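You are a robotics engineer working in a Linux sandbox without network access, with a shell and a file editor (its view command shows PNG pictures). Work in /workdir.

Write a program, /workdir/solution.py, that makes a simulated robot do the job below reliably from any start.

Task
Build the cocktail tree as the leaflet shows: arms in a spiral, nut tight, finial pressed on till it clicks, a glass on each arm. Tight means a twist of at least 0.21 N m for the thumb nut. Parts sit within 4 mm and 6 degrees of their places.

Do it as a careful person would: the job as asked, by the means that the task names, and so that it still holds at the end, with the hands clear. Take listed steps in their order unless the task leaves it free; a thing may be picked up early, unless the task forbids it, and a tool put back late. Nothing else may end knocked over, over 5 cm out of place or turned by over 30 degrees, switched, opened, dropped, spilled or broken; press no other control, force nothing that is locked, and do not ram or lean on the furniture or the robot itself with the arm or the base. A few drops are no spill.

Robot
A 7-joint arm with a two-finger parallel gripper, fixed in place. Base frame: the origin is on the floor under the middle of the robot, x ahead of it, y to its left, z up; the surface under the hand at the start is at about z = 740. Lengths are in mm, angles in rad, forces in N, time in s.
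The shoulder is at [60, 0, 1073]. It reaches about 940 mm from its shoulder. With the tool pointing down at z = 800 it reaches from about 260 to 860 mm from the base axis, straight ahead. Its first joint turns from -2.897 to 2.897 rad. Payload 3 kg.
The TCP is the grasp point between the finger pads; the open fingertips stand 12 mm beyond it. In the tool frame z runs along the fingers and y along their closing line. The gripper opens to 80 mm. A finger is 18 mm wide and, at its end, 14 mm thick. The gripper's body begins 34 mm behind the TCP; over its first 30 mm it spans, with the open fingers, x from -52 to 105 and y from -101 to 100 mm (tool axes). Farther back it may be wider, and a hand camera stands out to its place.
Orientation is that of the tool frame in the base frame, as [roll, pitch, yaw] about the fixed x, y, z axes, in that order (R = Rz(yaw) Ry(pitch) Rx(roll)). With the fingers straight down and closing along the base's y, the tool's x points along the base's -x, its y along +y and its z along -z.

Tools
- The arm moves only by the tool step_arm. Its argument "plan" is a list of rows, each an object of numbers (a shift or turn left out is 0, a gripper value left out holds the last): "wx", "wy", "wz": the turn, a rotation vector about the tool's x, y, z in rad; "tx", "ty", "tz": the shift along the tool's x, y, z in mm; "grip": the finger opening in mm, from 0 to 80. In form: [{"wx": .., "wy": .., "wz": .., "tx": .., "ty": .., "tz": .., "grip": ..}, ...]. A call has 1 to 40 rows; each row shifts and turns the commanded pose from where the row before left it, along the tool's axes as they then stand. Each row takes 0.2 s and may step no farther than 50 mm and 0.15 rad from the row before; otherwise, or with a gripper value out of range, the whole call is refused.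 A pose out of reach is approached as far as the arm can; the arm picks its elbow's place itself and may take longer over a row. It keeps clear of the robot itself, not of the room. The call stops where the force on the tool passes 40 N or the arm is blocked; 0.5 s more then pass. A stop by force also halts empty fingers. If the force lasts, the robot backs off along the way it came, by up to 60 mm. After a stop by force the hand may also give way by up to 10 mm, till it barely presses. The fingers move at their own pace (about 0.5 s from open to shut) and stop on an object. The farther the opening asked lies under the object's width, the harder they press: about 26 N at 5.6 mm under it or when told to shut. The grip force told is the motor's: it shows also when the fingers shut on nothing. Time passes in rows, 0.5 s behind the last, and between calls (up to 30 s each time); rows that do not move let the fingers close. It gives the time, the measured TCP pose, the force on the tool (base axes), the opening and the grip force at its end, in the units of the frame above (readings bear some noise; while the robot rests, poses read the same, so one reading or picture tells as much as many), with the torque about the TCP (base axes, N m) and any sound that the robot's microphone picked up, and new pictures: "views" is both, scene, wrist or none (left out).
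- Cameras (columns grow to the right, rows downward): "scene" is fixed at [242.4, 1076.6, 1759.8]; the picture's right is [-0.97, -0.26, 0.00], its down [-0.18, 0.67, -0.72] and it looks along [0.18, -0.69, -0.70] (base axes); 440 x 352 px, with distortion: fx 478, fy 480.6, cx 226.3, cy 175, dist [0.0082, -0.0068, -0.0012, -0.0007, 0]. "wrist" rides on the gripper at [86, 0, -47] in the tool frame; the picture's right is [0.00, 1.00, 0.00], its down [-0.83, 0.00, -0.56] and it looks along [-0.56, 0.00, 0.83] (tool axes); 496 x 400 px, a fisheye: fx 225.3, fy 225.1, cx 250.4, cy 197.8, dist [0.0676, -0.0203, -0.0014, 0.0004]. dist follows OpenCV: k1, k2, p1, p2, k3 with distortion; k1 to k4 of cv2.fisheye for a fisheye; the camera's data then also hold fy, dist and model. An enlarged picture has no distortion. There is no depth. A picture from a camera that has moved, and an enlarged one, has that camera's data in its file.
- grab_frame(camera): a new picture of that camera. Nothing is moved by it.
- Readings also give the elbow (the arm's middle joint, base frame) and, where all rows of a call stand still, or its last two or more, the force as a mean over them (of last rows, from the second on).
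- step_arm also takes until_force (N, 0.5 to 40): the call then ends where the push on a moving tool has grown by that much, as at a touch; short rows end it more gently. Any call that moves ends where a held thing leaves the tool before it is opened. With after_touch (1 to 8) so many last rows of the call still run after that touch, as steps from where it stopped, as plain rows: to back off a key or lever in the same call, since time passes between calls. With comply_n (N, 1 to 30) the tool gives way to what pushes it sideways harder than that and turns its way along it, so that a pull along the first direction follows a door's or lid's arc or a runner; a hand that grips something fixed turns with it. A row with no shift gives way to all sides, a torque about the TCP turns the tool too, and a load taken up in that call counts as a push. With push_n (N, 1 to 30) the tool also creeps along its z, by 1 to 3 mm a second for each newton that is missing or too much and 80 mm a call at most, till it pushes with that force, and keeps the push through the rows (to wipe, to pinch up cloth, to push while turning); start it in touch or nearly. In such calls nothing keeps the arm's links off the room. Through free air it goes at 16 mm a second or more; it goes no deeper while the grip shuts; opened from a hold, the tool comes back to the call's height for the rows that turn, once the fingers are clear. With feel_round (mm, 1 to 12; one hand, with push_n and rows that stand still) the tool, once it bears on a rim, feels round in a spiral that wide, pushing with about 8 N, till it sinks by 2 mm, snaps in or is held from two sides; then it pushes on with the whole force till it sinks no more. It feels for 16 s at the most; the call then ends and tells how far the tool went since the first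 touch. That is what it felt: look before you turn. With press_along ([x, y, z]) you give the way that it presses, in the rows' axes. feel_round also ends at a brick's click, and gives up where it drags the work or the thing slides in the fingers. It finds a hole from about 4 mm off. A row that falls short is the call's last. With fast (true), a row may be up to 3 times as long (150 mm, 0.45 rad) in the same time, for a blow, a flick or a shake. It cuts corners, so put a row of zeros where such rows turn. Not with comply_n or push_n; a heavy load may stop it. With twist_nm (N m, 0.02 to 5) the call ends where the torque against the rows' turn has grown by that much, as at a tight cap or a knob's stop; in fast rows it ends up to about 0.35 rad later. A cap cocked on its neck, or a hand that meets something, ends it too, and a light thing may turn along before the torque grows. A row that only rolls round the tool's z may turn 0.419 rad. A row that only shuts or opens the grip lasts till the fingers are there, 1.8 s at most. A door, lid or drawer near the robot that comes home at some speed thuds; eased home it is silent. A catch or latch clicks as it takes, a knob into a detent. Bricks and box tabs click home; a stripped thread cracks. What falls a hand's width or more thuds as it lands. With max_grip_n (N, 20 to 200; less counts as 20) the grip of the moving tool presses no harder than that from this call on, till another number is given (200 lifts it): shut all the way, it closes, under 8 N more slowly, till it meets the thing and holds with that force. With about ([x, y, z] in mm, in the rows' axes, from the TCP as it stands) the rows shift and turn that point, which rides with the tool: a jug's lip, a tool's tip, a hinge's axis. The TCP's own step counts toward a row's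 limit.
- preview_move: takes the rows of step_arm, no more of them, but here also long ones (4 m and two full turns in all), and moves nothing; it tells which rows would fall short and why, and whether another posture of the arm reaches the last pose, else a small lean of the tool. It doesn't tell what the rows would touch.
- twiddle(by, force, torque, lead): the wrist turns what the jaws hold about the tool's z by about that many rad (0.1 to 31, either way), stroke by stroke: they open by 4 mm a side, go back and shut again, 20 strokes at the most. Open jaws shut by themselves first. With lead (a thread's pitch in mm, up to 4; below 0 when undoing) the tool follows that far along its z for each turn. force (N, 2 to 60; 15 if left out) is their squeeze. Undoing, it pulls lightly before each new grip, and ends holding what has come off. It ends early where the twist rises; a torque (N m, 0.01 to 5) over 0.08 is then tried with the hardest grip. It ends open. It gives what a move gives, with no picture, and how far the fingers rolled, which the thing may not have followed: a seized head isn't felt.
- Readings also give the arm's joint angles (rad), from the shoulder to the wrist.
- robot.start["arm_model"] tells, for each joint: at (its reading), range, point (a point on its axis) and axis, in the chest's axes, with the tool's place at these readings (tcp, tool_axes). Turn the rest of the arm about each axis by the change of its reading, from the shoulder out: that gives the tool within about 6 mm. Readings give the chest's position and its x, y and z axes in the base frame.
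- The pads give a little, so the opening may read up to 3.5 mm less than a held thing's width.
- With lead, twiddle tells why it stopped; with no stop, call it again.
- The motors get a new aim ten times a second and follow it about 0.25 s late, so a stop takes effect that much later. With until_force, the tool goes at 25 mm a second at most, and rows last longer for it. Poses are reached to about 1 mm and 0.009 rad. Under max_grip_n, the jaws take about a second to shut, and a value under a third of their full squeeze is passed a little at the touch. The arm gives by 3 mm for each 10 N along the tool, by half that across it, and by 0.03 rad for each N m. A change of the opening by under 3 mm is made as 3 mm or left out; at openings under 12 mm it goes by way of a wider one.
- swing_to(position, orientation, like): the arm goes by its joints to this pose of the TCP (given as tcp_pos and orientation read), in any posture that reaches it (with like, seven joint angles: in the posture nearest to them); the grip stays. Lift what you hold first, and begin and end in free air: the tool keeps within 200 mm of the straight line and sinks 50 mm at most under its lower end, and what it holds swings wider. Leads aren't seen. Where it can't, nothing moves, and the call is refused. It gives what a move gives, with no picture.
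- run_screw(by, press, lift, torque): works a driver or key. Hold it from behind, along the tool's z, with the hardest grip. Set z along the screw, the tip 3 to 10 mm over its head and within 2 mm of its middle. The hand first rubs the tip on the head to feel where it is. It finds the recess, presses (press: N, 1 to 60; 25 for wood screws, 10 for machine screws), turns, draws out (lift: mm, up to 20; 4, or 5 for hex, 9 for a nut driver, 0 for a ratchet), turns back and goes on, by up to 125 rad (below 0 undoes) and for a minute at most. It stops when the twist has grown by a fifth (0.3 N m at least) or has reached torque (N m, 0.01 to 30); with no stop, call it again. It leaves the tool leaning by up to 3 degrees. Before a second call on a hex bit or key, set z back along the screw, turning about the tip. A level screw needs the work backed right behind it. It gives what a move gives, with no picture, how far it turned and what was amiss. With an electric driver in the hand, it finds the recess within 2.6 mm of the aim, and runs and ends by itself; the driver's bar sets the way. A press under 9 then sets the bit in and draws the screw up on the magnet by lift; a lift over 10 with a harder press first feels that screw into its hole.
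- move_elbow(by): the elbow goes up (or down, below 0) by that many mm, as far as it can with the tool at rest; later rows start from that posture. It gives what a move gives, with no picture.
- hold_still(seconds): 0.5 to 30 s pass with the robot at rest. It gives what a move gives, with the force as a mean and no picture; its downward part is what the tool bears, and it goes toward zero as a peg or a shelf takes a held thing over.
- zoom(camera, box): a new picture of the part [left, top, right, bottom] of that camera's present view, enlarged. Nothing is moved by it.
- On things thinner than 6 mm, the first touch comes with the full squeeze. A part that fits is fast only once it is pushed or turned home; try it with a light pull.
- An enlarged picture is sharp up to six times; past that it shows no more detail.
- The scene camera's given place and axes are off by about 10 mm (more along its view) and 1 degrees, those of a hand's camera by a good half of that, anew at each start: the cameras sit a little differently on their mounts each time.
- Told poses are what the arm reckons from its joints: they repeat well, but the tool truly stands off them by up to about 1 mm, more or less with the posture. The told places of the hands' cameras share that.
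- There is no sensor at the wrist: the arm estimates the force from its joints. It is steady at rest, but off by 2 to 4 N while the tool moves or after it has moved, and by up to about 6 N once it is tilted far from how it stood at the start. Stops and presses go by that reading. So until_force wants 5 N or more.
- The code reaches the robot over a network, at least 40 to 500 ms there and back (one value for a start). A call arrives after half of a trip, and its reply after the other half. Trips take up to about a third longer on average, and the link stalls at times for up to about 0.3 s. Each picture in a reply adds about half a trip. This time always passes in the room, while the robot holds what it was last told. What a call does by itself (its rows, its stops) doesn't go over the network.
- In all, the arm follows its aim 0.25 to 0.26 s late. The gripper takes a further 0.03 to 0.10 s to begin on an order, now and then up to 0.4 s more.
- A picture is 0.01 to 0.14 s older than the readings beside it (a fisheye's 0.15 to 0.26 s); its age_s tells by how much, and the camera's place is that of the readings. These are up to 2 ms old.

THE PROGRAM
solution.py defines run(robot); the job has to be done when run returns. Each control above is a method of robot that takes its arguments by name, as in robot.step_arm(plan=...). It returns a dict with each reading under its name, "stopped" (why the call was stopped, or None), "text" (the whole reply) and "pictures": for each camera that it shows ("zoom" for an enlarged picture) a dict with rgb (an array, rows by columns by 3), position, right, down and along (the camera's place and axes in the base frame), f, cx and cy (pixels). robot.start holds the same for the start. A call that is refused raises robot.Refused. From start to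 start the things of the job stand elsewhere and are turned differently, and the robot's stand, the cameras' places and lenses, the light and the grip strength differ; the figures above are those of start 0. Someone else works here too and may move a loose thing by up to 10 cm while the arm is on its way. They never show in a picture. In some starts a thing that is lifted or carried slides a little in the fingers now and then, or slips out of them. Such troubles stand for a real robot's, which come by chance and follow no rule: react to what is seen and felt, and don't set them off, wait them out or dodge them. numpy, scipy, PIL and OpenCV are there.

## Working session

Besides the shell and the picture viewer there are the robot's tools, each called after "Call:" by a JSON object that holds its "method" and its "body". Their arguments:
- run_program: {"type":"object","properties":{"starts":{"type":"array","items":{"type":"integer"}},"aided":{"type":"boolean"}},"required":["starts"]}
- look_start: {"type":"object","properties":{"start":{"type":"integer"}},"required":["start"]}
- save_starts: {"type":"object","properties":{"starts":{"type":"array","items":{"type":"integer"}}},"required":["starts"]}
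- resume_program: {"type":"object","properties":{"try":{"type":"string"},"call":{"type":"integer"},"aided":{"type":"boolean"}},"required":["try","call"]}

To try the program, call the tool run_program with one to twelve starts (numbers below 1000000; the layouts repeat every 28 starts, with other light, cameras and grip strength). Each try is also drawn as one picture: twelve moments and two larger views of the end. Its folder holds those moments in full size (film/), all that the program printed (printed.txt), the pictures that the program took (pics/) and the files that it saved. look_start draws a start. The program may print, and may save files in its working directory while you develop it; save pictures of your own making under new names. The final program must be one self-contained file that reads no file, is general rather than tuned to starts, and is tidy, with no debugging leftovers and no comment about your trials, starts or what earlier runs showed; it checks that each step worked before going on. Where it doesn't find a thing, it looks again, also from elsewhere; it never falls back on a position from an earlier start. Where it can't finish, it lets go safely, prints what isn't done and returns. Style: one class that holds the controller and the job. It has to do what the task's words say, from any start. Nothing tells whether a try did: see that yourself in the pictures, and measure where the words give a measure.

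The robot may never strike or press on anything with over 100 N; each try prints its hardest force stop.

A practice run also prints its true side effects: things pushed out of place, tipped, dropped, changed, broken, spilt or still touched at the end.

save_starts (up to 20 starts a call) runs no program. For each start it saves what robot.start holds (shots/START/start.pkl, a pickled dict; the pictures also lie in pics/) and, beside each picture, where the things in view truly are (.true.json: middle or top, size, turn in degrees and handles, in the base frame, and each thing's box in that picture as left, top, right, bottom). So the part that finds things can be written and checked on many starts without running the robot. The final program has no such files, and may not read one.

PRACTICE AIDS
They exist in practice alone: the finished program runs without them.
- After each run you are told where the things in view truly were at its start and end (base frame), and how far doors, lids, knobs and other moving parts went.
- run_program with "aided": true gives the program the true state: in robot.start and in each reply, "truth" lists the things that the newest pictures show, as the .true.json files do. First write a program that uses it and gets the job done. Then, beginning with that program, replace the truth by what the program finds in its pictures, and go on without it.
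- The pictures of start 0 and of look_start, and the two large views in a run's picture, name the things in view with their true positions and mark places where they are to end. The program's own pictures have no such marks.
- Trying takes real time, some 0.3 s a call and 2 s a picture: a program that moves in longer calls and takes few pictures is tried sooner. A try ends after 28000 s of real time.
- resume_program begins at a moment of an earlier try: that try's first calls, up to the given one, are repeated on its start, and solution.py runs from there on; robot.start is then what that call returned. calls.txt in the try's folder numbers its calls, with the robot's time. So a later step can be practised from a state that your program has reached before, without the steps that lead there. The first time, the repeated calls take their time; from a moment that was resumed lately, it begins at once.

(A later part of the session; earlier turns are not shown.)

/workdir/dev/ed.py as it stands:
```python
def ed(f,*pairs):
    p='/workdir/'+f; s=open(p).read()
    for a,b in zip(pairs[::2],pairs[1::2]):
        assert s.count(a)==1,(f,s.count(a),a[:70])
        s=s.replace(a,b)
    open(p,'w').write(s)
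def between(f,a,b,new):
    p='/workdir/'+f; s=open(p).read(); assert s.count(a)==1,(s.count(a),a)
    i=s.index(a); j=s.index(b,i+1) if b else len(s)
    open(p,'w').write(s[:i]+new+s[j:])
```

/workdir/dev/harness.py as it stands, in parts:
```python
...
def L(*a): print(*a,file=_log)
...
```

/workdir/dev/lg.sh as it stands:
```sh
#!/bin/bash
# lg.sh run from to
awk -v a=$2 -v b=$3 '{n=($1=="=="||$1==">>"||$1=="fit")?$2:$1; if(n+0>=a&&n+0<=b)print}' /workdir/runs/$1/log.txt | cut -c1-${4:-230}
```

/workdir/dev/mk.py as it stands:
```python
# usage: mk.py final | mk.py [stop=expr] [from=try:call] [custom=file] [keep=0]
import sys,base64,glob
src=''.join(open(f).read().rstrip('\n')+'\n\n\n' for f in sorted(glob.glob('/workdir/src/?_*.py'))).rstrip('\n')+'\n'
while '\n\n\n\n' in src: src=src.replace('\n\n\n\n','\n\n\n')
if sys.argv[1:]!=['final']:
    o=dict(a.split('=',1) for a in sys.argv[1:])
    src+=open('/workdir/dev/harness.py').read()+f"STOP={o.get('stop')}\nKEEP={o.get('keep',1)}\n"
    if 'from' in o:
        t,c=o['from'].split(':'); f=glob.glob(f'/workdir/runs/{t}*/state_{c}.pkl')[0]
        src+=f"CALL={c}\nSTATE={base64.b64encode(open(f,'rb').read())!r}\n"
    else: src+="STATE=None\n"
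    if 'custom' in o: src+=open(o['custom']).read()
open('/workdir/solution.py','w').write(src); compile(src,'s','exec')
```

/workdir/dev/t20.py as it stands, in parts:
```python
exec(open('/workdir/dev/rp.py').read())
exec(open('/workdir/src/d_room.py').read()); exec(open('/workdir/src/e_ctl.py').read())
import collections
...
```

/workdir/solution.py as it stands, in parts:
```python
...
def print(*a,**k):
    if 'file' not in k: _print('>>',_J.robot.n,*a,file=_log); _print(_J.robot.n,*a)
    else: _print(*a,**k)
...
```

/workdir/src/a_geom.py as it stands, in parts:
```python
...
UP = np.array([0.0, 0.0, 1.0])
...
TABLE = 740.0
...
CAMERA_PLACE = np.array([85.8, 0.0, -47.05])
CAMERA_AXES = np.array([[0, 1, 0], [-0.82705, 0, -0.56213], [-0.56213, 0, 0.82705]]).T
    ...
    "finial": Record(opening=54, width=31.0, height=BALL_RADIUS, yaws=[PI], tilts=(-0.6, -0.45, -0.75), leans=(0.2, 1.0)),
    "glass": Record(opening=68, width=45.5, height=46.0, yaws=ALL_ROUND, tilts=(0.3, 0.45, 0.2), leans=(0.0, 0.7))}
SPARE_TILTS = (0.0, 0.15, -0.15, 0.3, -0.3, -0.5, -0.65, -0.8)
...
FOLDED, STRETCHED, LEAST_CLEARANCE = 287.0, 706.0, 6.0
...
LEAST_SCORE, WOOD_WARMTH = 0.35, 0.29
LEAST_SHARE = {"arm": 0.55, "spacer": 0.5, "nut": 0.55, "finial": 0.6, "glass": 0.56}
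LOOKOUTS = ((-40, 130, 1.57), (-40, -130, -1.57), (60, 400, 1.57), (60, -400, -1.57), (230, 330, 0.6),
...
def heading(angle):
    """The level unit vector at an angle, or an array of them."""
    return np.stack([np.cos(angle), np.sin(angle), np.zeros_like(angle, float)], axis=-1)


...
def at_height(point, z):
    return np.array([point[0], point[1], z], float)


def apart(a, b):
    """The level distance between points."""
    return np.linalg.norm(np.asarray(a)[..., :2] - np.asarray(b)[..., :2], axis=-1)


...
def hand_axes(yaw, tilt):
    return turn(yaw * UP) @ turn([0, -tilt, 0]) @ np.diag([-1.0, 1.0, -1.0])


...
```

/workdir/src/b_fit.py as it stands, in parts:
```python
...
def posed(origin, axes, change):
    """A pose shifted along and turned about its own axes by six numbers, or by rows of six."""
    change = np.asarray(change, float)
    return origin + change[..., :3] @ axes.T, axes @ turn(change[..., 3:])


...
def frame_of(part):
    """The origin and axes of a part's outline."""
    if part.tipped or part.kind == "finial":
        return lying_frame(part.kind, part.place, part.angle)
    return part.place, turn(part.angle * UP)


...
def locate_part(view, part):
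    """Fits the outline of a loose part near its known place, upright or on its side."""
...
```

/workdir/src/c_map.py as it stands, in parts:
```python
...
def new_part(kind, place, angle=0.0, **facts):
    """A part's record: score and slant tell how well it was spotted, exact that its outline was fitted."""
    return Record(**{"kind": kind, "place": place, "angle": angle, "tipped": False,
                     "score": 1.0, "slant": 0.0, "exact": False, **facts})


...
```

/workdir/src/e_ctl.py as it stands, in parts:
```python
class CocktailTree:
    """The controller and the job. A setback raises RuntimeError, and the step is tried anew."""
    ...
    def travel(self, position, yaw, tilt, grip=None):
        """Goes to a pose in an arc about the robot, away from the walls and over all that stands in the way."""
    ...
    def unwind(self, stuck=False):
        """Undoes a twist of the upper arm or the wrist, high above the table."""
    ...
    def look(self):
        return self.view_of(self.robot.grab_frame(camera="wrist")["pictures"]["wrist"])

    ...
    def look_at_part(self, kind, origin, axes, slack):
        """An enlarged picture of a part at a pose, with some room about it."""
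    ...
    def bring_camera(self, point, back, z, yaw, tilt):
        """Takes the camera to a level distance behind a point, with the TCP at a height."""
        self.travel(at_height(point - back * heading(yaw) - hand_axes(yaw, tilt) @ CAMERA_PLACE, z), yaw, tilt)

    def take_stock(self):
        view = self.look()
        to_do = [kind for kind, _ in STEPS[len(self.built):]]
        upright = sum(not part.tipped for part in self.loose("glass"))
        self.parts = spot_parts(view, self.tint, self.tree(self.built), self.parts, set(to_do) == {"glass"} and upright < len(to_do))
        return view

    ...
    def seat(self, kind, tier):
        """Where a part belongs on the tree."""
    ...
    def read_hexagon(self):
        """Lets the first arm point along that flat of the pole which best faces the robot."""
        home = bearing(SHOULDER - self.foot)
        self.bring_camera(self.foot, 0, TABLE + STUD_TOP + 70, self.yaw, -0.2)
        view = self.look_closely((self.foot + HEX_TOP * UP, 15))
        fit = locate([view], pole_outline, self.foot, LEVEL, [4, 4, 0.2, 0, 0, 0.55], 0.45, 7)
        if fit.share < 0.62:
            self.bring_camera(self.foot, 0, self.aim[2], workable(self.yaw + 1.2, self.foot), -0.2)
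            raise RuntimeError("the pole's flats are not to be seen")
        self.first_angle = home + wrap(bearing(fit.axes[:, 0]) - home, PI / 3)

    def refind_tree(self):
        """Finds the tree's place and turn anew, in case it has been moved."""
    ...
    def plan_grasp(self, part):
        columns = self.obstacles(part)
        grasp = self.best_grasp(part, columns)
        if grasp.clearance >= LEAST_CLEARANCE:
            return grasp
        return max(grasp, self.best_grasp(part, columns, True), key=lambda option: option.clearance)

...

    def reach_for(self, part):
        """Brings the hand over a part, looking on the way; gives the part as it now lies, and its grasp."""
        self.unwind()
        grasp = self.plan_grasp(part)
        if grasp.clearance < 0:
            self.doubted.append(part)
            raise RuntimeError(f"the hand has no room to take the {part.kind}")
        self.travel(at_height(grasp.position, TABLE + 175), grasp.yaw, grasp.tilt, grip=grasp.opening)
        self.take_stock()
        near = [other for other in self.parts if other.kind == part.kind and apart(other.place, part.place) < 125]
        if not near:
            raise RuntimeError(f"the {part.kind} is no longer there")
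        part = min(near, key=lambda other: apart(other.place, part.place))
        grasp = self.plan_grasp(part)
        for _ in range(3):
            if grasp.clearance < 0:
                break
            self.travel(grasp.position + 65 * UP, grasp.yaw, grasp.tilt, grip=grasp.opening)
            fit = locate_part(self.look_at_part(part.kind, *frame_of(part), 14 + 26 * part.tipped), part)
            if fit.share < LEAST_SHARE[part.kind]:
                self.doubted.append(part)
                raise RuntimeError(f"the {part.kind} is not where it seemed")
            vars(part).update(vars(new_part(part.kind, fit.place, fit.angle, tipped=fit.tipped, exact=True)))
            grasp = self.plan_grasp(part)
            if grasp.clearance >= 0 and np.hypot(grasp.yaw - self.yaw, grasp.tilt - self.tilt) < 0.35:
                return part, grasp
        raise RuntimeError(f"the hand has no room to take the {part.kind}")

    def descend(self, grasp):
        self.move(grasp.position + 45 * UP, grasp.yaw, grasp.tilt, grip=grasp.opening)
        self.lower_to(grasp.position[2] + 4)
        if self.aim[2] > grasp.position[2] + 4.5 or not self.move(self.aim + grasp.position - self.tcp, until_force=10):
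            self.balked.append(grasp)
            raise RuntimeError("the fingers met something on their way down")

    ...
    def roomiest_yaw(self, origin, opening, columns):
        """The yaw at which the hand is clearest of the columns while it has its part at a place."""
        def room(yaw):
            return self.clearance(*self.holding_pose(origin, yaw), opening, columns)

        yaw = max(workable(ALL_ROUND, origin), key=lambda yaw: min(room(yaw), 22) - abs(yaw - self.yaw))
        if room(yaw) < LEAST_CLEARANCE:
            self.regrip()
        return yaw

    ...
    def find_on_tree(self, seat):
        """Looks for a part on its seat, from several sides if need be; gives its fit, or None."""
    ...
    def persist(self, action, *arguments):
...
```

```bash
cd /workdir && python3 - <<'E'
import sys; sys.path.insert(0,'dev')
from ed import *
ed('src/a_geom.py','"nut": 0.55, "finial": 0.6','"nut": 0.66, "finial": 0.6','tilts=(0.3, 0.45, 0.2), leans=(0.0, 0.7)','tilts=(0.38, 0.5, 0.22), leans=(0.0, 0.75)')
ed('src/e_ctl.py',
'''        self.travel(at_height(point - back * heading(yaw) - hand_axes(yaw, tilt) @ CAMERA_PLACE, z), yaw, tilt)
''','''        eye = hand_axes(yaw, tilt) @ posed(CAMERA_PLACE, CAMERA_AXES, self.mount)[0]
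        self.travel(at_height(point - back * heading(yaw) - eye, z), yaw, tilt)
''',
'if room(yaw) < LEAST_CLEARANCE:','if room(yaw) < LEAST_CLEARANCE / 2:',
'''        if fit.share < 0.62:
            self.refind_tree()
            raise RuntimeError("the stud''','''        if fit.share < 0.58:
            self.refind_tree()
            raise RuntimeError("the stud''')
between('src/e_ctl.py','    def reach_for(self, part):','    def descend(self, grasp):','''    def usable_grasp(self, part):
        grasp = self.plan_grasp(part)
        if grasp.clearance < 0:
            self.doubted.append(part)
            raise RuntimeError(f"the hand has no room to take the {part.kind}")
        return grasp

    def measure(self, part):
        """Corrects a loose part's record by a close look."""
        fit = locate_part(self.look_at_part(part.kind, *frame_of(part), 14 + 26 * part.tipped), part)
        if fit.share < LEAST_SHARE[part.kind]:
            self.doubted.append(part)
            raise RuntimeError(f"the {part.kind} is not where it seemed")
        vars(part).update(vars(new_part(part.kind, fit.place, fit.angle, tipped=fit.tipped, exact=True)))

    def reach_for(self, part):
        """Brings the hand over a part, looking on the way; gives the part as it now lies, and its grasp."""
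        self.unwind()
        grasp = self.usable_grasp(part)
        self.travel(at_height(grasp.position, TABLE + 175), grasp.yaw, grasp.tilt, grip=grasp.opening)
        self.take_stock()
        near = [other for other in self.parts if other.kind == part.kind and apart(other.place, part.place) < 125]
        if not near:
            raise RuntimeError(f"the {part.kind} is no longer there")
        part = min(near, key=lambda other: apart(other.place, part.place))
        grasp = self.usable_grasp(part)
        for looks_left in (3, 2, 1, 0):
            self.travel(grasp.position + 65 * UP, grasp.yaw, grasp.tilt, grip=grasp.opening)
            if looks_left:
                self.measure(part)
                grasp = self.usable_grasp(part)
            if np.hypot(grasp.yaw - self.yaw, grasp.tilt - self.tilt) < 0.35:
                break
        return part, grasp

''')
E
python3 dev/mk.py from=023_start17:249 keep=0 && echo ok
```

```text
ok
```

```bash
cd /workdir && sed -n 245,251p runs/023_start17/calls.txt; head -c 600 runs/023_start17/printed.txt
```

```text
245 390.0 s step_arm
246 392.6 s step_arm
247 393.7 s step_arm
248 394.8 s step_arm
249 394.9 s zoom
250 402.7 s step_arm
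251 402.8 s grab_frame
251 Setback: the hand has no room to take the arm.
253 Setback: the hand has no room to take the arm.
255 Setback: the hand has no room to take the arm.
265 Setback: the hand has no room to take the arm.
275 Setback: the hand has no room to take the arm.
285 Setback: the hand has no room to take the arm.
295 Setback: the hand has no room to take the arm.
305 Setback: the hand has no room to take the arm.
305 Stopped, as the hand has no room to take the arm. Not done: arm 6, nut, finial, glass 1, glass 2, glass 3, glass 4, glass 5, glass 6.
```

Call:
{"method": "resume_program", "body": {"try": "023_start17", "call": 249}}

```text
start 17: the program ran to its end; ended at 920 s after 241 calls; force stops 0; side effects: none; picture: runs/024_start17/film.png
truly, at the start (base frame, mm): tree arm middle [163.0, 692.0, 746.0], turned -165.0 degrees; banded shooter glass middle [731.0, 86.0, 768.0], turned 117.0 degrees; tree spacer middle [507.0, 206.0, 747.0], turned -138.0 degrees; tree arm middle [296.0, 341.0, 746.0], turned 14.0 degrees; banded shooter glass middle [425.0, 178.0, 768.0], turned -4.0 degrees; tree spacer middle [589.0, 22.0, 747.0], turned 8.0 degrees; tree arm middle [196.0, 521.0, 746.0], turned -15.0 degrees; banded shooter glass middle [659.0, -53.0, 768.0], turned -71.0 degrees; tree spacer middle [706.0, 200.0, 747.0], turned 125.0 degrees; tree arm middle [473.0, 776.0, 746.0], turned -175.0 degrees; banded shooter glass middle [521.0, 147.0, 768.0], turned -80.0 degrees; tree spacer middle [492.0, 59.0, 747.0], turned 87.0 degrees; tree arm middle [400.0, 629.0, 746.0], turned 15.0 degrees; banded shooter glass middle [637.0, 160.0, 768.0], turned 10.0 degrees; tree spacer middle [775.0, 170.0, 747.0],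 turned 152.0 degrees; tree arm middle [397.0, 495.0, 746.0], turned 164.0 degrees
truly, at the end (base frame, mm): tree arm middle [452.0, 386.0, 880.0], turned 119.0 degrees; banded shooter glass middle [523.0, 419.0, 879.0], turned -153.0 degrees; tree spacer middle [477.0, 342.0, 893.0], turned -160.0 degrees; tree arm middle [452.0, 298.0, 776.0], turned -120.0 degrees; banded shooter glass middle [432.0, 264.0, 801.0], turned -3.0 degrees; tree spacer middle [477.0, 342.0, 841.0], turned -134.0 degrees; tree arm middle [527.0, 342.0, 828.0], turned -1.0 degrees; banded shooter glass middle [434.0, 422.0, 905.0], turned 93.0 degrees; tree spacer middle [477.0, 342.0, 789.0], turned 89.0 degrees; tree arm middle [426.0, 343.0, 906.0], turned 179.0 degrees; banded shooter glass middle [568.0, 341.0, 853.0], turned 130.0 degrees; tree spacer middle [477.0, 343.0, 815.0], turned 17.0 degrees; tree arm middle [502.0, 386.0, 854.0], turned 59.0 degrees; banded shooter glass middle [522.0, 263.0, 827.0], turned 25.0 degrees; tree spacer middle [476.0, 342.0, 867.0], turned -17.0 degrees; tree arm middle [502.0, 298.0, 802.0], turned -60.0 degrees
301 Setback: the nut caught on the stud.
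```

```bash
cd /workdir; tail -n 3 runs/024_start17/log.txt | cut -c1-160; grep -c "" runs/024_start17/log.txt; grep -E "^>>|TWIST" runs/024_start17/log.txt; dev/lg.sh 024_start17 294 312 140 | sed 's/Mz[-0-9.]* //; s/ e-\?[0-9]* q.*//'
```

```text
488 t919 set_grip<release<let_go p[386.7, 343.6, 948.0] F[-1.3, 0.7, 0.0] Mz-0.07 g62.0 e21 q[ 0.5  0.2 -0.1]  
489 t920 rise<let_go<fit_glass p[386.4, 342.8, 1007.6] F[-0.7, 2.0, -0.5] Mz-0.27 g62.0 e42 q[ 0.5  0.3 -0.2]  
   fit 490 glass find_on_tree share 0.86 at [386.94 342.89 902.98] d[ 0.36 -0.12  0.48] w[-0.  0. -0.]
243
>> 301 Setback: the nut caught on the stud.
TWIST 0.26
294 t467 descend<grab<take p[390.0, 81.0, 757.2] F[-1.3, 1.0, 0.4] g50.3
295 t469 set_grip<grab<take p[389.9, 81.0, 756.7] F[-1.1, 0.7, -0.1] g29.2
296 t473 travel<bring_camera<over_stud p[528.0, 383.6, 984.0] F[-1.1, 0.3, -0.4] g29.2
   fit 297 stud over_stud share 0.93 at [477.29 342.1  740.02] d[0.19 0.09 0.02] w[-0.  0. -0.]
298 t475 over_stud<fit_nut<_p p[477.5, 342.7, 982.7] F[0.3, 0.0, -0.6] g29.2
   fit 299 nut look_in_hand share 0.95 at [476.74 341.4  966.98] d[ 0.31 -0.35  0.97] w[ 0.1  0.3 -0. ]
300 t477 settle<align<over_stud p[477.9, 343.8, 958.3] F[-1.0, -0.1, -0.4] g29.2
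301 t478 lower_to<sink<fit_nut p[477.7, 343.8, 955.6] F[-1.8, 1.4, -1.0] g29.2
>> 301 Setback: the nut caught on the stud.
302 t480 rise<recover<_p p[477.2, 344.6, 1011.0] F[-0.2, 1.3, -0.8] g29.2
303 t481 travel<bring_camera<over_stud p[527.7, 383.5, 983.5] F[-0.4, 0.1, 0.6] g29.2
   fit 304 stud over_stud share 0.96 at [477.3  342.27 740.02] d[0.   0.17 0.02] w[-0.  0.  0.]
305 t482 over_stud<fit_nut<_p p[477.6, 343.4, 983.5] F[-0.3, 1.3, -0.9] g29.2
   fit 306 nut look_in_hand share 0.92 at [476.86 342.05 967.77] d[-0.02 -0.2   0.  ] w[-0.2 -0.1 -0. ]
307 t484 settle<align<over_stud p[478.1, 342.8, 959.6] F[-1.3, 0.6, 0.3] g29.2
308 t485 settle<align<over_stud p[478.8, 344.0, 959.6] F[-1.6, 0.8, 0.2] g29.2
309 t486 settle<align<over_stud p[477.5, 343.5, 959.5] F[-1.5, 0.7, -0.3] g29.2
310 t488 lower_to<sink<fit_nut p[478.9, 343.4, 935.4] F[1.3, -1.1, 2.2] g29.2
311 t489 set_grip<release<let_go p[478.0, 343.8, 935.2] F[-0.6, -0.3, 0.6] g50.3
312 t490 rise<let_go<fit_nut p[477.8, 343.8, 996.3] F[-0.5, -0.5, 0.5] g50.3
```

View /workdir/runs/024_start17/film.png

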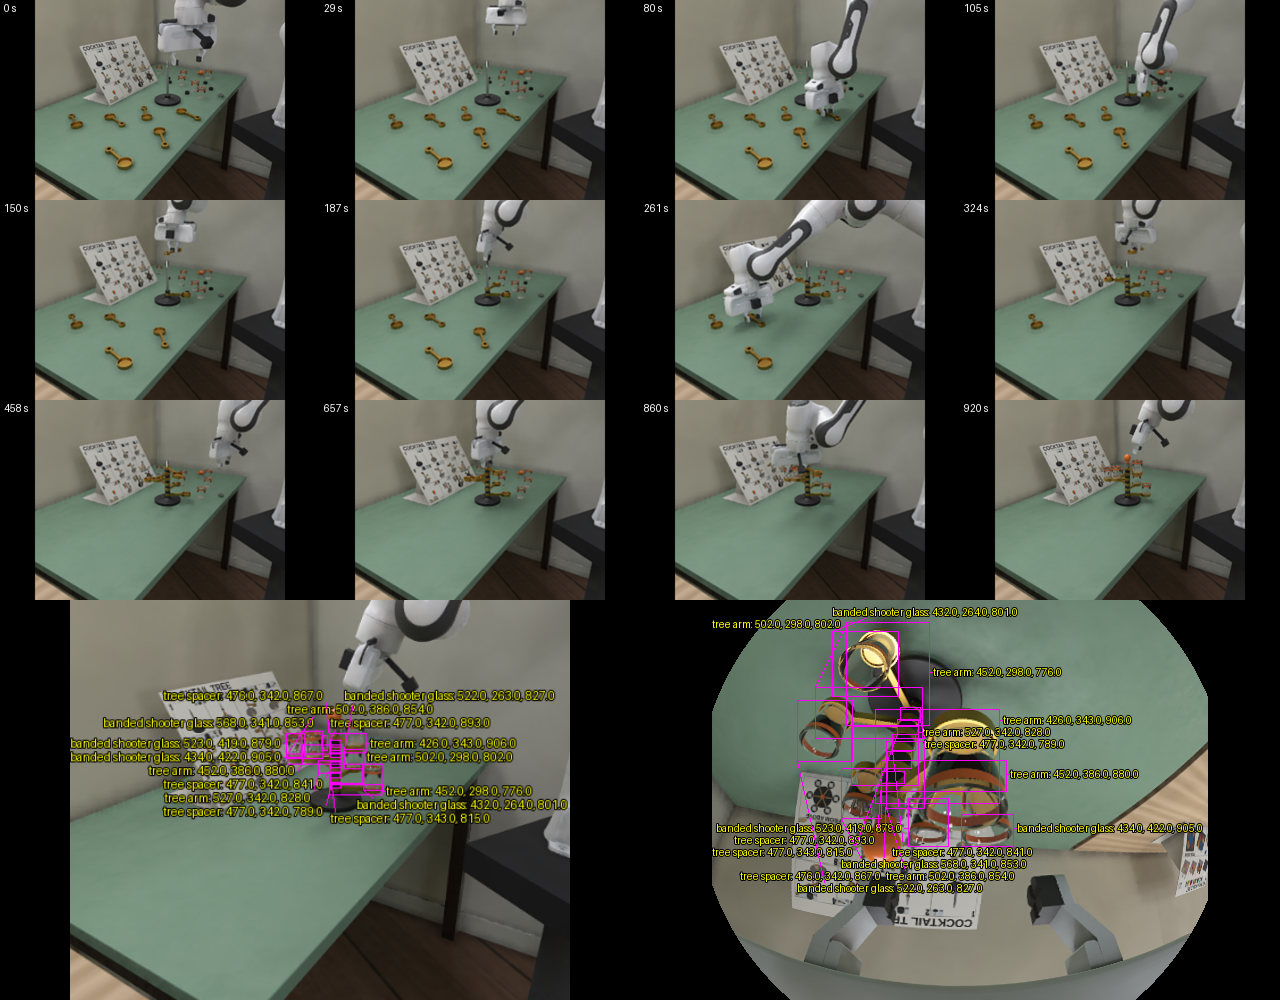

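```bash
cd /workdir && grep "^==" runs/024_start17/log.txt | head -5; head -2 runs/024_start17/calls.txt; tail -1 runs/024_start17/calls.txt; n=$(grep "finial', 5" runs/024_start17/log.txt | awk '{print $2}'); m=$(grep "glass', 0" runs/024_start17/log.txt | awk '{print $2}'); dev/lg.sh 024_start17 $((m-10)) $m 250 | sed 's/Mz[-0-9.]* //; s/ e-\?[0-9]* q\[[^]]*\]//'; grep -h "snap" runs/023_*/log.txt | sed 's/Mz[-0-9.]* //; s/ e-\?[0-9]* q\[[^]]*\]//' | cut -c1-100
```

```text
== 249 do_step ('arm', 5) 51:43
== 285 do_step ('nut', 5) 52:30
== 334 do_step ('finial', 5) 59:05
== 364 do_step ('glass', 0) 59:49
== 384 do_step ('glass', 1) 00:13
1 0.9 s step_arm
2 3.8 s step_arm
490 919.8 s zoom
354 t715 lower_to<descend<grab p[533.5, -93.7, 759.9] F[-1.0, 0.2, 1.4] g54.3  
355 t716 descend<grab<take p[533.3, -94.0, 757.2] F[-1.6, -0.3, 2.4] g54.3  
356 t718 set_grip<grab<take p[533.3, -94.0, 756.7] F[-1.1, -0.1, 2.0] g30.3  
357 t722 travel<fit_finial<_p p[478.7, 340.3, 986.0] F[-0.9, 1.2, -1.5] g30.3  
   fit 358 finial look_in_hand share 0.84 at [479.29 340.45 985.79] d[ 0.94  0.61 -0.53] w[-0.3 -0.3 -0. ]
359 t724 settle<align<fit_finial p[477.1, 342.4, 965.7] F[-2.6, 1.1, 0.6] g30.3  
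360 t725 lower_to<sink<fit_finial p[477.3, 341.5, 955.1] F[-1.9, -0.6, 3.2] g30.3 stopped in row 3: the force on the tool changed by as much as was asked; the commanded pose now lies on the row's line, as far along as t
361 t726 lower_to<sink<fit_finial p[477.0, 340.6, 952.5] F[-4.0, -3.9, -0.7] g30.3 stopped in row 3: the force on the tool changed by as much as was asked; the commanded pose now lies on the row's line, as far along as t
362 t728 set_grip<release<let_go p[477.0, 340.6, 952.5] F[-2.0, 0.6, 0.7] g54.3  
363 t729 rise<let_go<fit_finial p[476.3, 342.4, 1013.1] F[-1.5, 0.3, 0.0] g54.3  
   fit 364 finial find_on_tree share 0.92 at [476.84 341.46 953.42] d[ 0.46  0.8  -0.48] w[ 0. -0. -0.]
== 364 do_step ('glass', 0) 59:49
387 t936 lower_to<sink<fit_finial p[508.8, -25.1, 952.6] F[4.2, -0.5, -2.4] g30.5 stopped in row 3: 
348 t745 lower_to<sink<fit_finial p[426.3, 342.7, 954.2] F[2.0, -2.7, 1.5] g30.2 stopped in row 3: t
372 t738 lower_to<sink<fit_finial p[378.1, 440.9, 954.2] F[-1.9, -1.5, -0.6] g30.1 stopped in row 3:
369 t704 lower_to<sink<fit_finial p[472.4, 9.9, 953.7] F[-4.1, -0.3, 0.5] g30.4 stopped in row 3: th
359 t698 lower_to<sink<fit_finial p[578.8, -25.1, 953.3] F[-1.5, 0.5, 2.0] g30.3 stopped in row 3: t
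352 t683 lower_to<sink<fit_finial p[475.9, 343.1, 954.6] F[-3.2, -0.2, 2.1] g30.0 stopped in row 3: 
372 t764 lower_to<sink<fit_finial p[377.2, 391.5, 949.6] F[-0.2, -0.3, 2.7] g30.7 stopped in row 3: 
364 t811 lower_to<sink<fit_finial p[578.1, -25.1, 953.0] F[-2.6, 0.5, 1.8] g30.4 stopped in row 3: t
329 t681 lower_to<sink<fit_finial p[543.7, 81.7, 954.9] F[-4.2, 0.1, 2.5] g30.3 stopped in row 3: th
360 t749 lower_to<sink<fit_finial p[426.2, 341.6, 953.8] F[-1.5, -1.9, 0.8] g30.2 stopped in row 3: 
383 t701 lower_to<sink<fit_finial p[426.5, 442.6, 953.5] F[-4.3, -4.8, 3.0] g30.4 stopped in row 3: 
```

```bash
cd /workdir && cat > dev/c4.py <<'E'
def custom(j):
    sink=j.sink
    j.sink=lambda z,force: 0 if force>20 else sink(z,force)
    j.persist(j.do_step,'finial',5)
    L('CLICKED',j.clicked)
    j.find_on_tree(j.seat('finial',5))
    j.persist(j.recover); j.persist(j.withdraw)
E
python3 dev/mk.py from=024_start17:334 custom=dev/c4.py keep=0 && echo ok
```

```text
ok
```

Call:
{"method": "resume_program", "body": {"try": "024_start17", "call": 334}}

```text
start 17: the program crashed; ended at 676 s after 0 calls; force stops 0; side effects: none; picture: runs/025_start17/film.png
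truly, at the start (base frame, mm): tree arm middle [163.0, 692.0, 746.0], turned -165.0 degrees; banded shooter glass middle [731.0, 86.0, 768.0], turned 117.0 degrees; tree spacer middle [507.0, 206.0, 747.0], turned -138.0 degrees; tree arm middle [296.0, 341.0, 746.0], turned 14.0 degrees; banded shooter glass middle [425.0, 178.0, 768.0], turned -4.0 degrees; tree spacer middle [589.0, 22.0, 747.0], turned 8.0 degrees; tree arm middle [196.0, 521.0, 746.0], turned -15.0 degrees; banded shooter glass middle [659.0, -53.0, 768.0], turned -71.0 degrees; tree spacer middle [706.0, 200.0, 747.0], turned 125.0 degrees; tree arm middle [473.0, 776.0, 746.0], turned -175.0 degrees; banded shooter glass middle [521.0, 147.0, 768.0], turned -80.0 degrees; tree spacer middle [492.0, 59.0, 747.0], turned 87.0 degrees; tree arm middle [400.0, 629.0, 746.0], turned 15.0 degrees; banded shooter glass middle [637.0, 160.0, 768.0], turned 10.0 degrees; tree spacer middle [775.0, 170.0, 747.0], turned 152.0 degrees; tree arm middle [397.0, 495.0, 746.0], turned 164.0 degrees
truly, at the end (base frame, mm): tree arm middle [452.0, 386.0, 880.0], turned 119.0 degrees; banded shooter glass middle [731.0, 86.0, 768.0], turned 117.0 degrees; tree spacer middle [477.0, 342.0, 893.0], turned -160.0 degrees; tree arm middle [451.0, 298.0, 776.0], turned -120.0 degrees; banded shooter glass middle [425.0, 178.0, 768.0], turned -4.0 degrees; tree spacer middle [477.0, 342.0, 841.0], turned -134.0 degrees; tree arm middle [527.0, 341.0, 828.0], turned -1.0 degrees; banded shooter glass middle [659.0, -53.0, 768.0], turned -71.0 degrees; tree spacer middle [477.0, 342.0, 789.0], turned 89.0 degrees; tree arm middle [426.0, 343.0, 906.0], turned 179.0 degrees; banded shooter glass middle [535.0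, 50.0, 768.0], turned 106.0 degrees; tree spacer middle [477.0, 342.0, 815.0], turned 17.0 degrees; tree arm middle [502.0, 386.0, 854.0], turned 59.0 degrees; banded shooter glass middle [637.0, 160.0, 768.0], turned 10.0 degrees; tree spacer middle [476.0, 342.0, 867.0], turned -17.0 degrees; tree arm middle [502.0, 298.0, 802.0], turned -60.0 degrees
Traceback (most recent call last):
  File "solution.py", line 1720, in run
    custom(_J)
    ~~~~~~^^^^
  File "solution.py", line 1732, in custom
    j.persist(j.do_step,'finial',5)
    ~~~~~~~~~^^^^^^^^^^^^^^^^^^^^^^
  File "solution.py", line 1696, in _p
    pickle.dump(_state(self),open(f'state_{self.robot.n}.pkl','wb'))
    ~~~~~~~~~~~^^^^^^^^^^^^^^^^^^^^^^^^^^^^^^^^^^^^^^^^^^^^^^^^^^^^^
AttributeError: Can't get local object 'custom.<locals>.<lambda>'
```

```bash
cd /workdir && cat > dev/c4.py <<'E'
_sink=CocktailTree.sink
CocktailTree.sink=lambda s,z,force: 0 if force>20 else _sink(s,z,force)
def custom(j):
    j.persist(j.do_step,'finial',5)
    L('CLICKED',j.clicked)
    j.find_on_tree(j.seat('finial',5))
    j.persist(j.recover); j.persist(j.withdraw)
E
python3 dev/mk.py from=024_start17:334 custom=dev/c4.py keep=0 && echo ok
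```

```text
ok
```

Call:
{"method": "resume_program", "body": {"try": "024_start17", "call": 334}}

```text
start 17: the program ran to its end; ended at 744 s after 41 calls; force stops 0; side effects: none; picture: runs/026_start17/film.png
truly, at the start (base frame, mm): tree arm middle [163.0, 692.0, 746.0], turned -165.0 degrees; banded shooter glass middle [731.0, 86.0, 768.0], turned 117.0 degrees; tree spacer middle [507.0, 206.0, 747.0], turned -138.0 degrees; tree arm middle [296.0, 341.0, 746.0], turned 14.0 degrees; banded shooter glass middle [425.0, 178.0, 768.0], turned -4.0 degrees; tree spacer middle [589.0, 22.0, 747.0], turned 8.0 degrees; tree arm middle [196.0, 521.0, 746.0], turned -15.0 degrees; banded shooter glass middle [659.0, -53.0, 768.0], turned -71.0 degrees; tree spacer middle [706.0, 200.0, 747.0], turned 125.0 degrees; tree arm middle [473.0, 776.0, 746.0], turned -175.0 degrees; banded shooter glass middle [521.0, 147.0, 768.0], turned -80.0 degrees; tree spacer middle [492.0, 59.0, 747.0], turned 87.0 degrees; tree arm middle [400.0, 629.0, 746.0], turned 15.0 degrees; banded shooter glass middle [637.0, 160.0, 768.0], turned 10.0 degrees; tree spacer middle [775.0, 170.0, 747.0], turned 152.0 degrees; tree arm middle [397.0, 495.0, 746.0], turned 164.0 degrees
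truly, at the end (base frame, mm): tree arm middle [452.0, 386.0, 880.0], turned 119.0 degrees; banded shooter glass middle [731.0, 86.0, 768.0], turned 117.0 degrees; tree spacer middle [477.0, 342.0, 893.0], turned -160.0 degrees; tree arm middle [451.0, 298.0, 776.0], turned -120.0 degrees; banded shooter glass middle [425.0, 178.0, 768.0], turned -4.0 degrees; tree spacer middle [477.0, 342.0, 841.0], turned -134.0 degrees; tree arm middle [527.0, 341.0, 828.0], turned -1.0 degrees; banded shooter glass middle [659.0, -53.0, 768.0], turned -71.0 degrees; tree spacer middle [477.0, 342.0, 789.0], turned 89.0 degrees; tree arm middle [426.0, 343.0, 906.0], turned 179.0 degrees; banded shooter glass middle [535.0, 50.0, 768.0], turned 106.0 degrees; tree spacer middle [477.0, 343.0, 815.0], turned 17.0 degrees; tree arm middle [502.0, 386.0, 854.0], turned 59.0 degrees; banded shooter glass middle [637.0, 160.0, 768.0], turned 10.0 degrees; tree spacer middle [476.0, 342.0, 867.0], turned -17.0 degrees; tree arm middle [502.0, 298.0, 802.0], turned -60.0 degrees
```

```bash
cd /workdir && tail -n 18 runs/026_start17/log.txt | sed 's/Mz[-0-9.]* //; s/ e-\?[0-9]* q\[[^]]*\]//; s/the force on the tool changed.*row.s line//' | cut -c1-260
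```

```text
360 t724 settle<align<fit_finial p[477.4, 341.4, 967.6] F[-2.2, 1.0, -0.1] g30.4  
361 t724 settle<align<fit_finial p[477.4, 341.4, 967.6] F[-2.4, 1.0, -0.1] g30.4  
362 t726 lower_to<sink<<lambda> p[477.5, 340.8, 956.2] F[-1.6, 0.5, 2.2] g30.4 stopped in row 3: , as far along as the tool got 
363 t727 set_grip<release<let_go p[477.0, 342.3, 955.0] F[-1.5, 0.4, 0.2] g54.3  
364 t728 rise<let_go<fit_finial p[477.0, 342.2, 1015.3] F[-0.3, 1.8, 1.3] g54.3  
   fit 365 finial find_on_tree share 0.90 at [476.47 341.36 955.05] d[0.83 0.9  1.15] w[ 0. -0. -0.]
366 t732 travel<press_home<_p p[475.9, 342.6, 1012.1] F[-0.9, 1.0, 0.8] g0.0  
367 t734 raise_elbow<travel<press_home p[476.1, 342.3, 1011.9] F[-0.2, 1.5, 1.6] g0.0  ['out of reach, approached as far as the arm can: row 1']
368 t735 settle<press_home<_p p[476.6, 340.9, 994.7] F[-1.2, 0.7, 0.8] g0.0  
369 t737 lower_to<press_home<_p p[477.9, 343.8, 983.0] F[-2.5, -0.5, 6.8] g0.0 stopped in row 6: , as far along as the tool got ['heard: snap']
370 t738 rise<press_home<_p p[478.4, 343.5, 1031.9] F[-0.6, 1.0, -0.3] g0.0  
CLICKED True
   fit 371 finial find_on_tree share 0.96 at [476.93 341.45 954.08] d[0.37 0.82 0.18] w[ 0. -0. -0.]
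== 371 recover () 34:24
372 t739 rise<recover<_p p[478.3, 343.8, 1031.6] F[-0.9, 0.9, 0.0] g0.0  
== 373 withdraw () 34:26
374 t743 travel<withdraw<_p p[354.1, 240.9, 1060.5] F[-0.9, 0.6, 0.6] g79.6  
375 t744 raise_elbow<travel<withdraw p[354.0, 241.3, 1060.0] F[-0.8, 1.8, -0.2] g79.6  ['out of reach, approached as far as the arm can: row 1']
```

```bash
cd /workdir && python3 dev/mk.py final && cat > dev/lint.py <<'E'
import ast,collections,builtins,re
s=open('/workdir/solution.py').read(); t=ast.parse(s)
loads=collections.Counter(n.id for n in ast.walk(t) if isinstance(n,ast.Name) and isinstance(n.ctx,ast.Load))
attrs=collections.Counter(n.attr for n in ast.walk(t) if isinstance(n,ast.Attribute) and isinstance(n.ctx,ast.Load))
top=set()
for n in t.body:
    if isinstance(n,ast.Assign): top|={x.id for g in n.targets for x in ast.walk(g) if isinstance(x,ast.Name)}
    elif isinstance(n,(ast.FunctionDef,ast.ClassDef)): top.add(n.name)
    elif isinstance(n,(ast.Import,ast.ImportFrom)): top|={a.asname or a.name for a in n.names}
print('unused top',[n for n in top if not loads[n]])
C=[n for n in t.body if isinstance(n,ast.ClassDef)][0]
print('unused methods',[f.name for f in C.body if isinstance(f,ast.FunctionDef) and not attrs[f.name]])
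print('unused attrs',{n.attr for n in ast.walk(t) if isinstance(n,ast.Attribute) and isinstance(n.ctx,ast.Store) and not attrs[n.attr]})
kw={k.arg for n in ast.walk(t) if isinstance(n,ast.Call) and getattr(n.func,'id','')in('Record','new_part') for k in n.keywords if k.arg}
print('unused fields',[k for k in kw if not attrs[k]])
for f in [n for n in t.body if isinstance(n,ast.FunctionDef)]+[n for n in C.body if isinstance(n,ast.FunctionDef)]:
    st={n.id for n in ast.walk(f) if isinstance(n,ast.Name) and isinstance(n.ctx,ast.Store)}|{a.arg for n in ast.walk(f) if isinstance(n,ast.arguments) for a in n.args+[n.vararg,n.kwarg] if a}|{n.name for n in ast.walk(f) if isinstance(n,(ast.FunctionDef,ast.ExceptHandler)) and n is not f and n.name}
    ld={n.id for n in ast.walk(f) if isinstance(n,ast.Name) and isinstance(n.ctx,ast.Load)}
    if st-ld-{'_'}: print('unused local',f.name,st-ld-{'_'})
    if ld-st-top-set(dir(builtins)): print('UNDEFINED',f.name,ld-st-top-set(dir(builtins)))
    if st&top: print('shadows',f.name,st&top)
meth={f.name for f in C.body if isinstance(f,ast.FunctionDef)}|{n.attr for n in ast.walk(C) if isinstance(n,ast.Attribute) and isinstance(n.ctx,ast.Store)}
print('undefined self',{n.attr for n in ast.walk(C) if isinstance(n,ast.Attribute) and getattr(n.value,'id','')=='self' and n.attr not in meth})
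L=s.split('\n'); print(len(L),'lines')
for i,l in enumerate(L):
    if len(l)>120: print(i+1,len(l),l.strip())
E
python3 dev/lint.py
```

```text
unused top ['run']
unused methods ['__init__', 'fit_arm', 'fit_spacer', 'fit_nut', 'fit_finial', 'fit_glass']
unused attrs set()
unused fields ['bare']
shadows call {'line'}
shadows look_out {'facing'}
unused local fit_spacer {'seat'}
unused local fit_finial {'seat'}
undefined self set()
1644 lines
57 122 "finial": Record(opening=54, width=31.0, height=BALL_RADIUS, yaws=[PI], tilts=(-0.6, -0.45, -0.75), leans=(0.2, 1.0)),
294 123 hidden = (np.linalg.norm(np.cross(sight, eye), axis=1) < (BALL_RADIUS + 0.3) * length) & (length > np.linalg.norm(eye))
640 128 part = new_part(name.split()[-1], place, *angle, tipped="tipped" in name, score=score, slant=apart(place, view.eye))
721 124 FOREARM_BALLS = np.array([[0, -15, 52], [0, 40, 52], [0, 88, 52], [60, 75, 42], [120, 60, 42], [190, 10, 55], [270, 0, 60]])
761 122 ends = {"arm": [(HUB_RADIUS, 0), (CUP_RADIUS, 0, ARM_SPAN)], "glass": [(GLASS_BASE, 0), (GLASS_RADIUS, GLASS_HEIGHT)],
778 122 gaps = np.minimum(gaps, np.max([(front - local[:, 0]) * np.cos(LEAFLET_LEAN) + local[:, 2] * np.sin(LEAFLET_LEAN),
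887 122 return self.follow([(position, self.yaw if yaw is None else yaw, self.tilt if tilt is None else tilt)], **options)
938 122 count = int(np.ceil(max(apart(self.aim, position) / 36, np.linalg.norm(np.diff(ends[:, 3:], axis=0)) / 0.125, 1)))
1036 133 self.parts = spot_parts(view, self.tint, self.tree(self.built), self.parts, set(to_do) == {"glass"} and upright < len(to_do))
1114 128 point = self.room.origin + self.room.axes @ [along, np.clip(across, self.room.low[1] + 180, self.room.high[1] - 180), 0]
1136 125 return sorted(parts, key=lambda part: apart(columns_of(part), self.foot).min() + 1000 * (doubts(part) + part.tipped))
1162 134 position = hook_place(part.place + ARM_SPAN * heading(part.angle), yaw, tilt) if hook else grip_place(part, yaw, tilt)
1167 124 merit = min(clearance, 22) - 20 * abs(tilt - tilts[0]) - 1.5 * abs(yaw - self.yaw) - 30 * balks - 15 * askew
1280 121 part = new_part(held.kind, spot, bearing(SHOULDER - spot) + aside, tipped=held.tipped, score=0.9, exact=True)
1304 131 options.append((min(column_gaps(columns, track).min(), 20, *clearances) + 0.1 * min(clearances[-1], 22), shift, poses))
```

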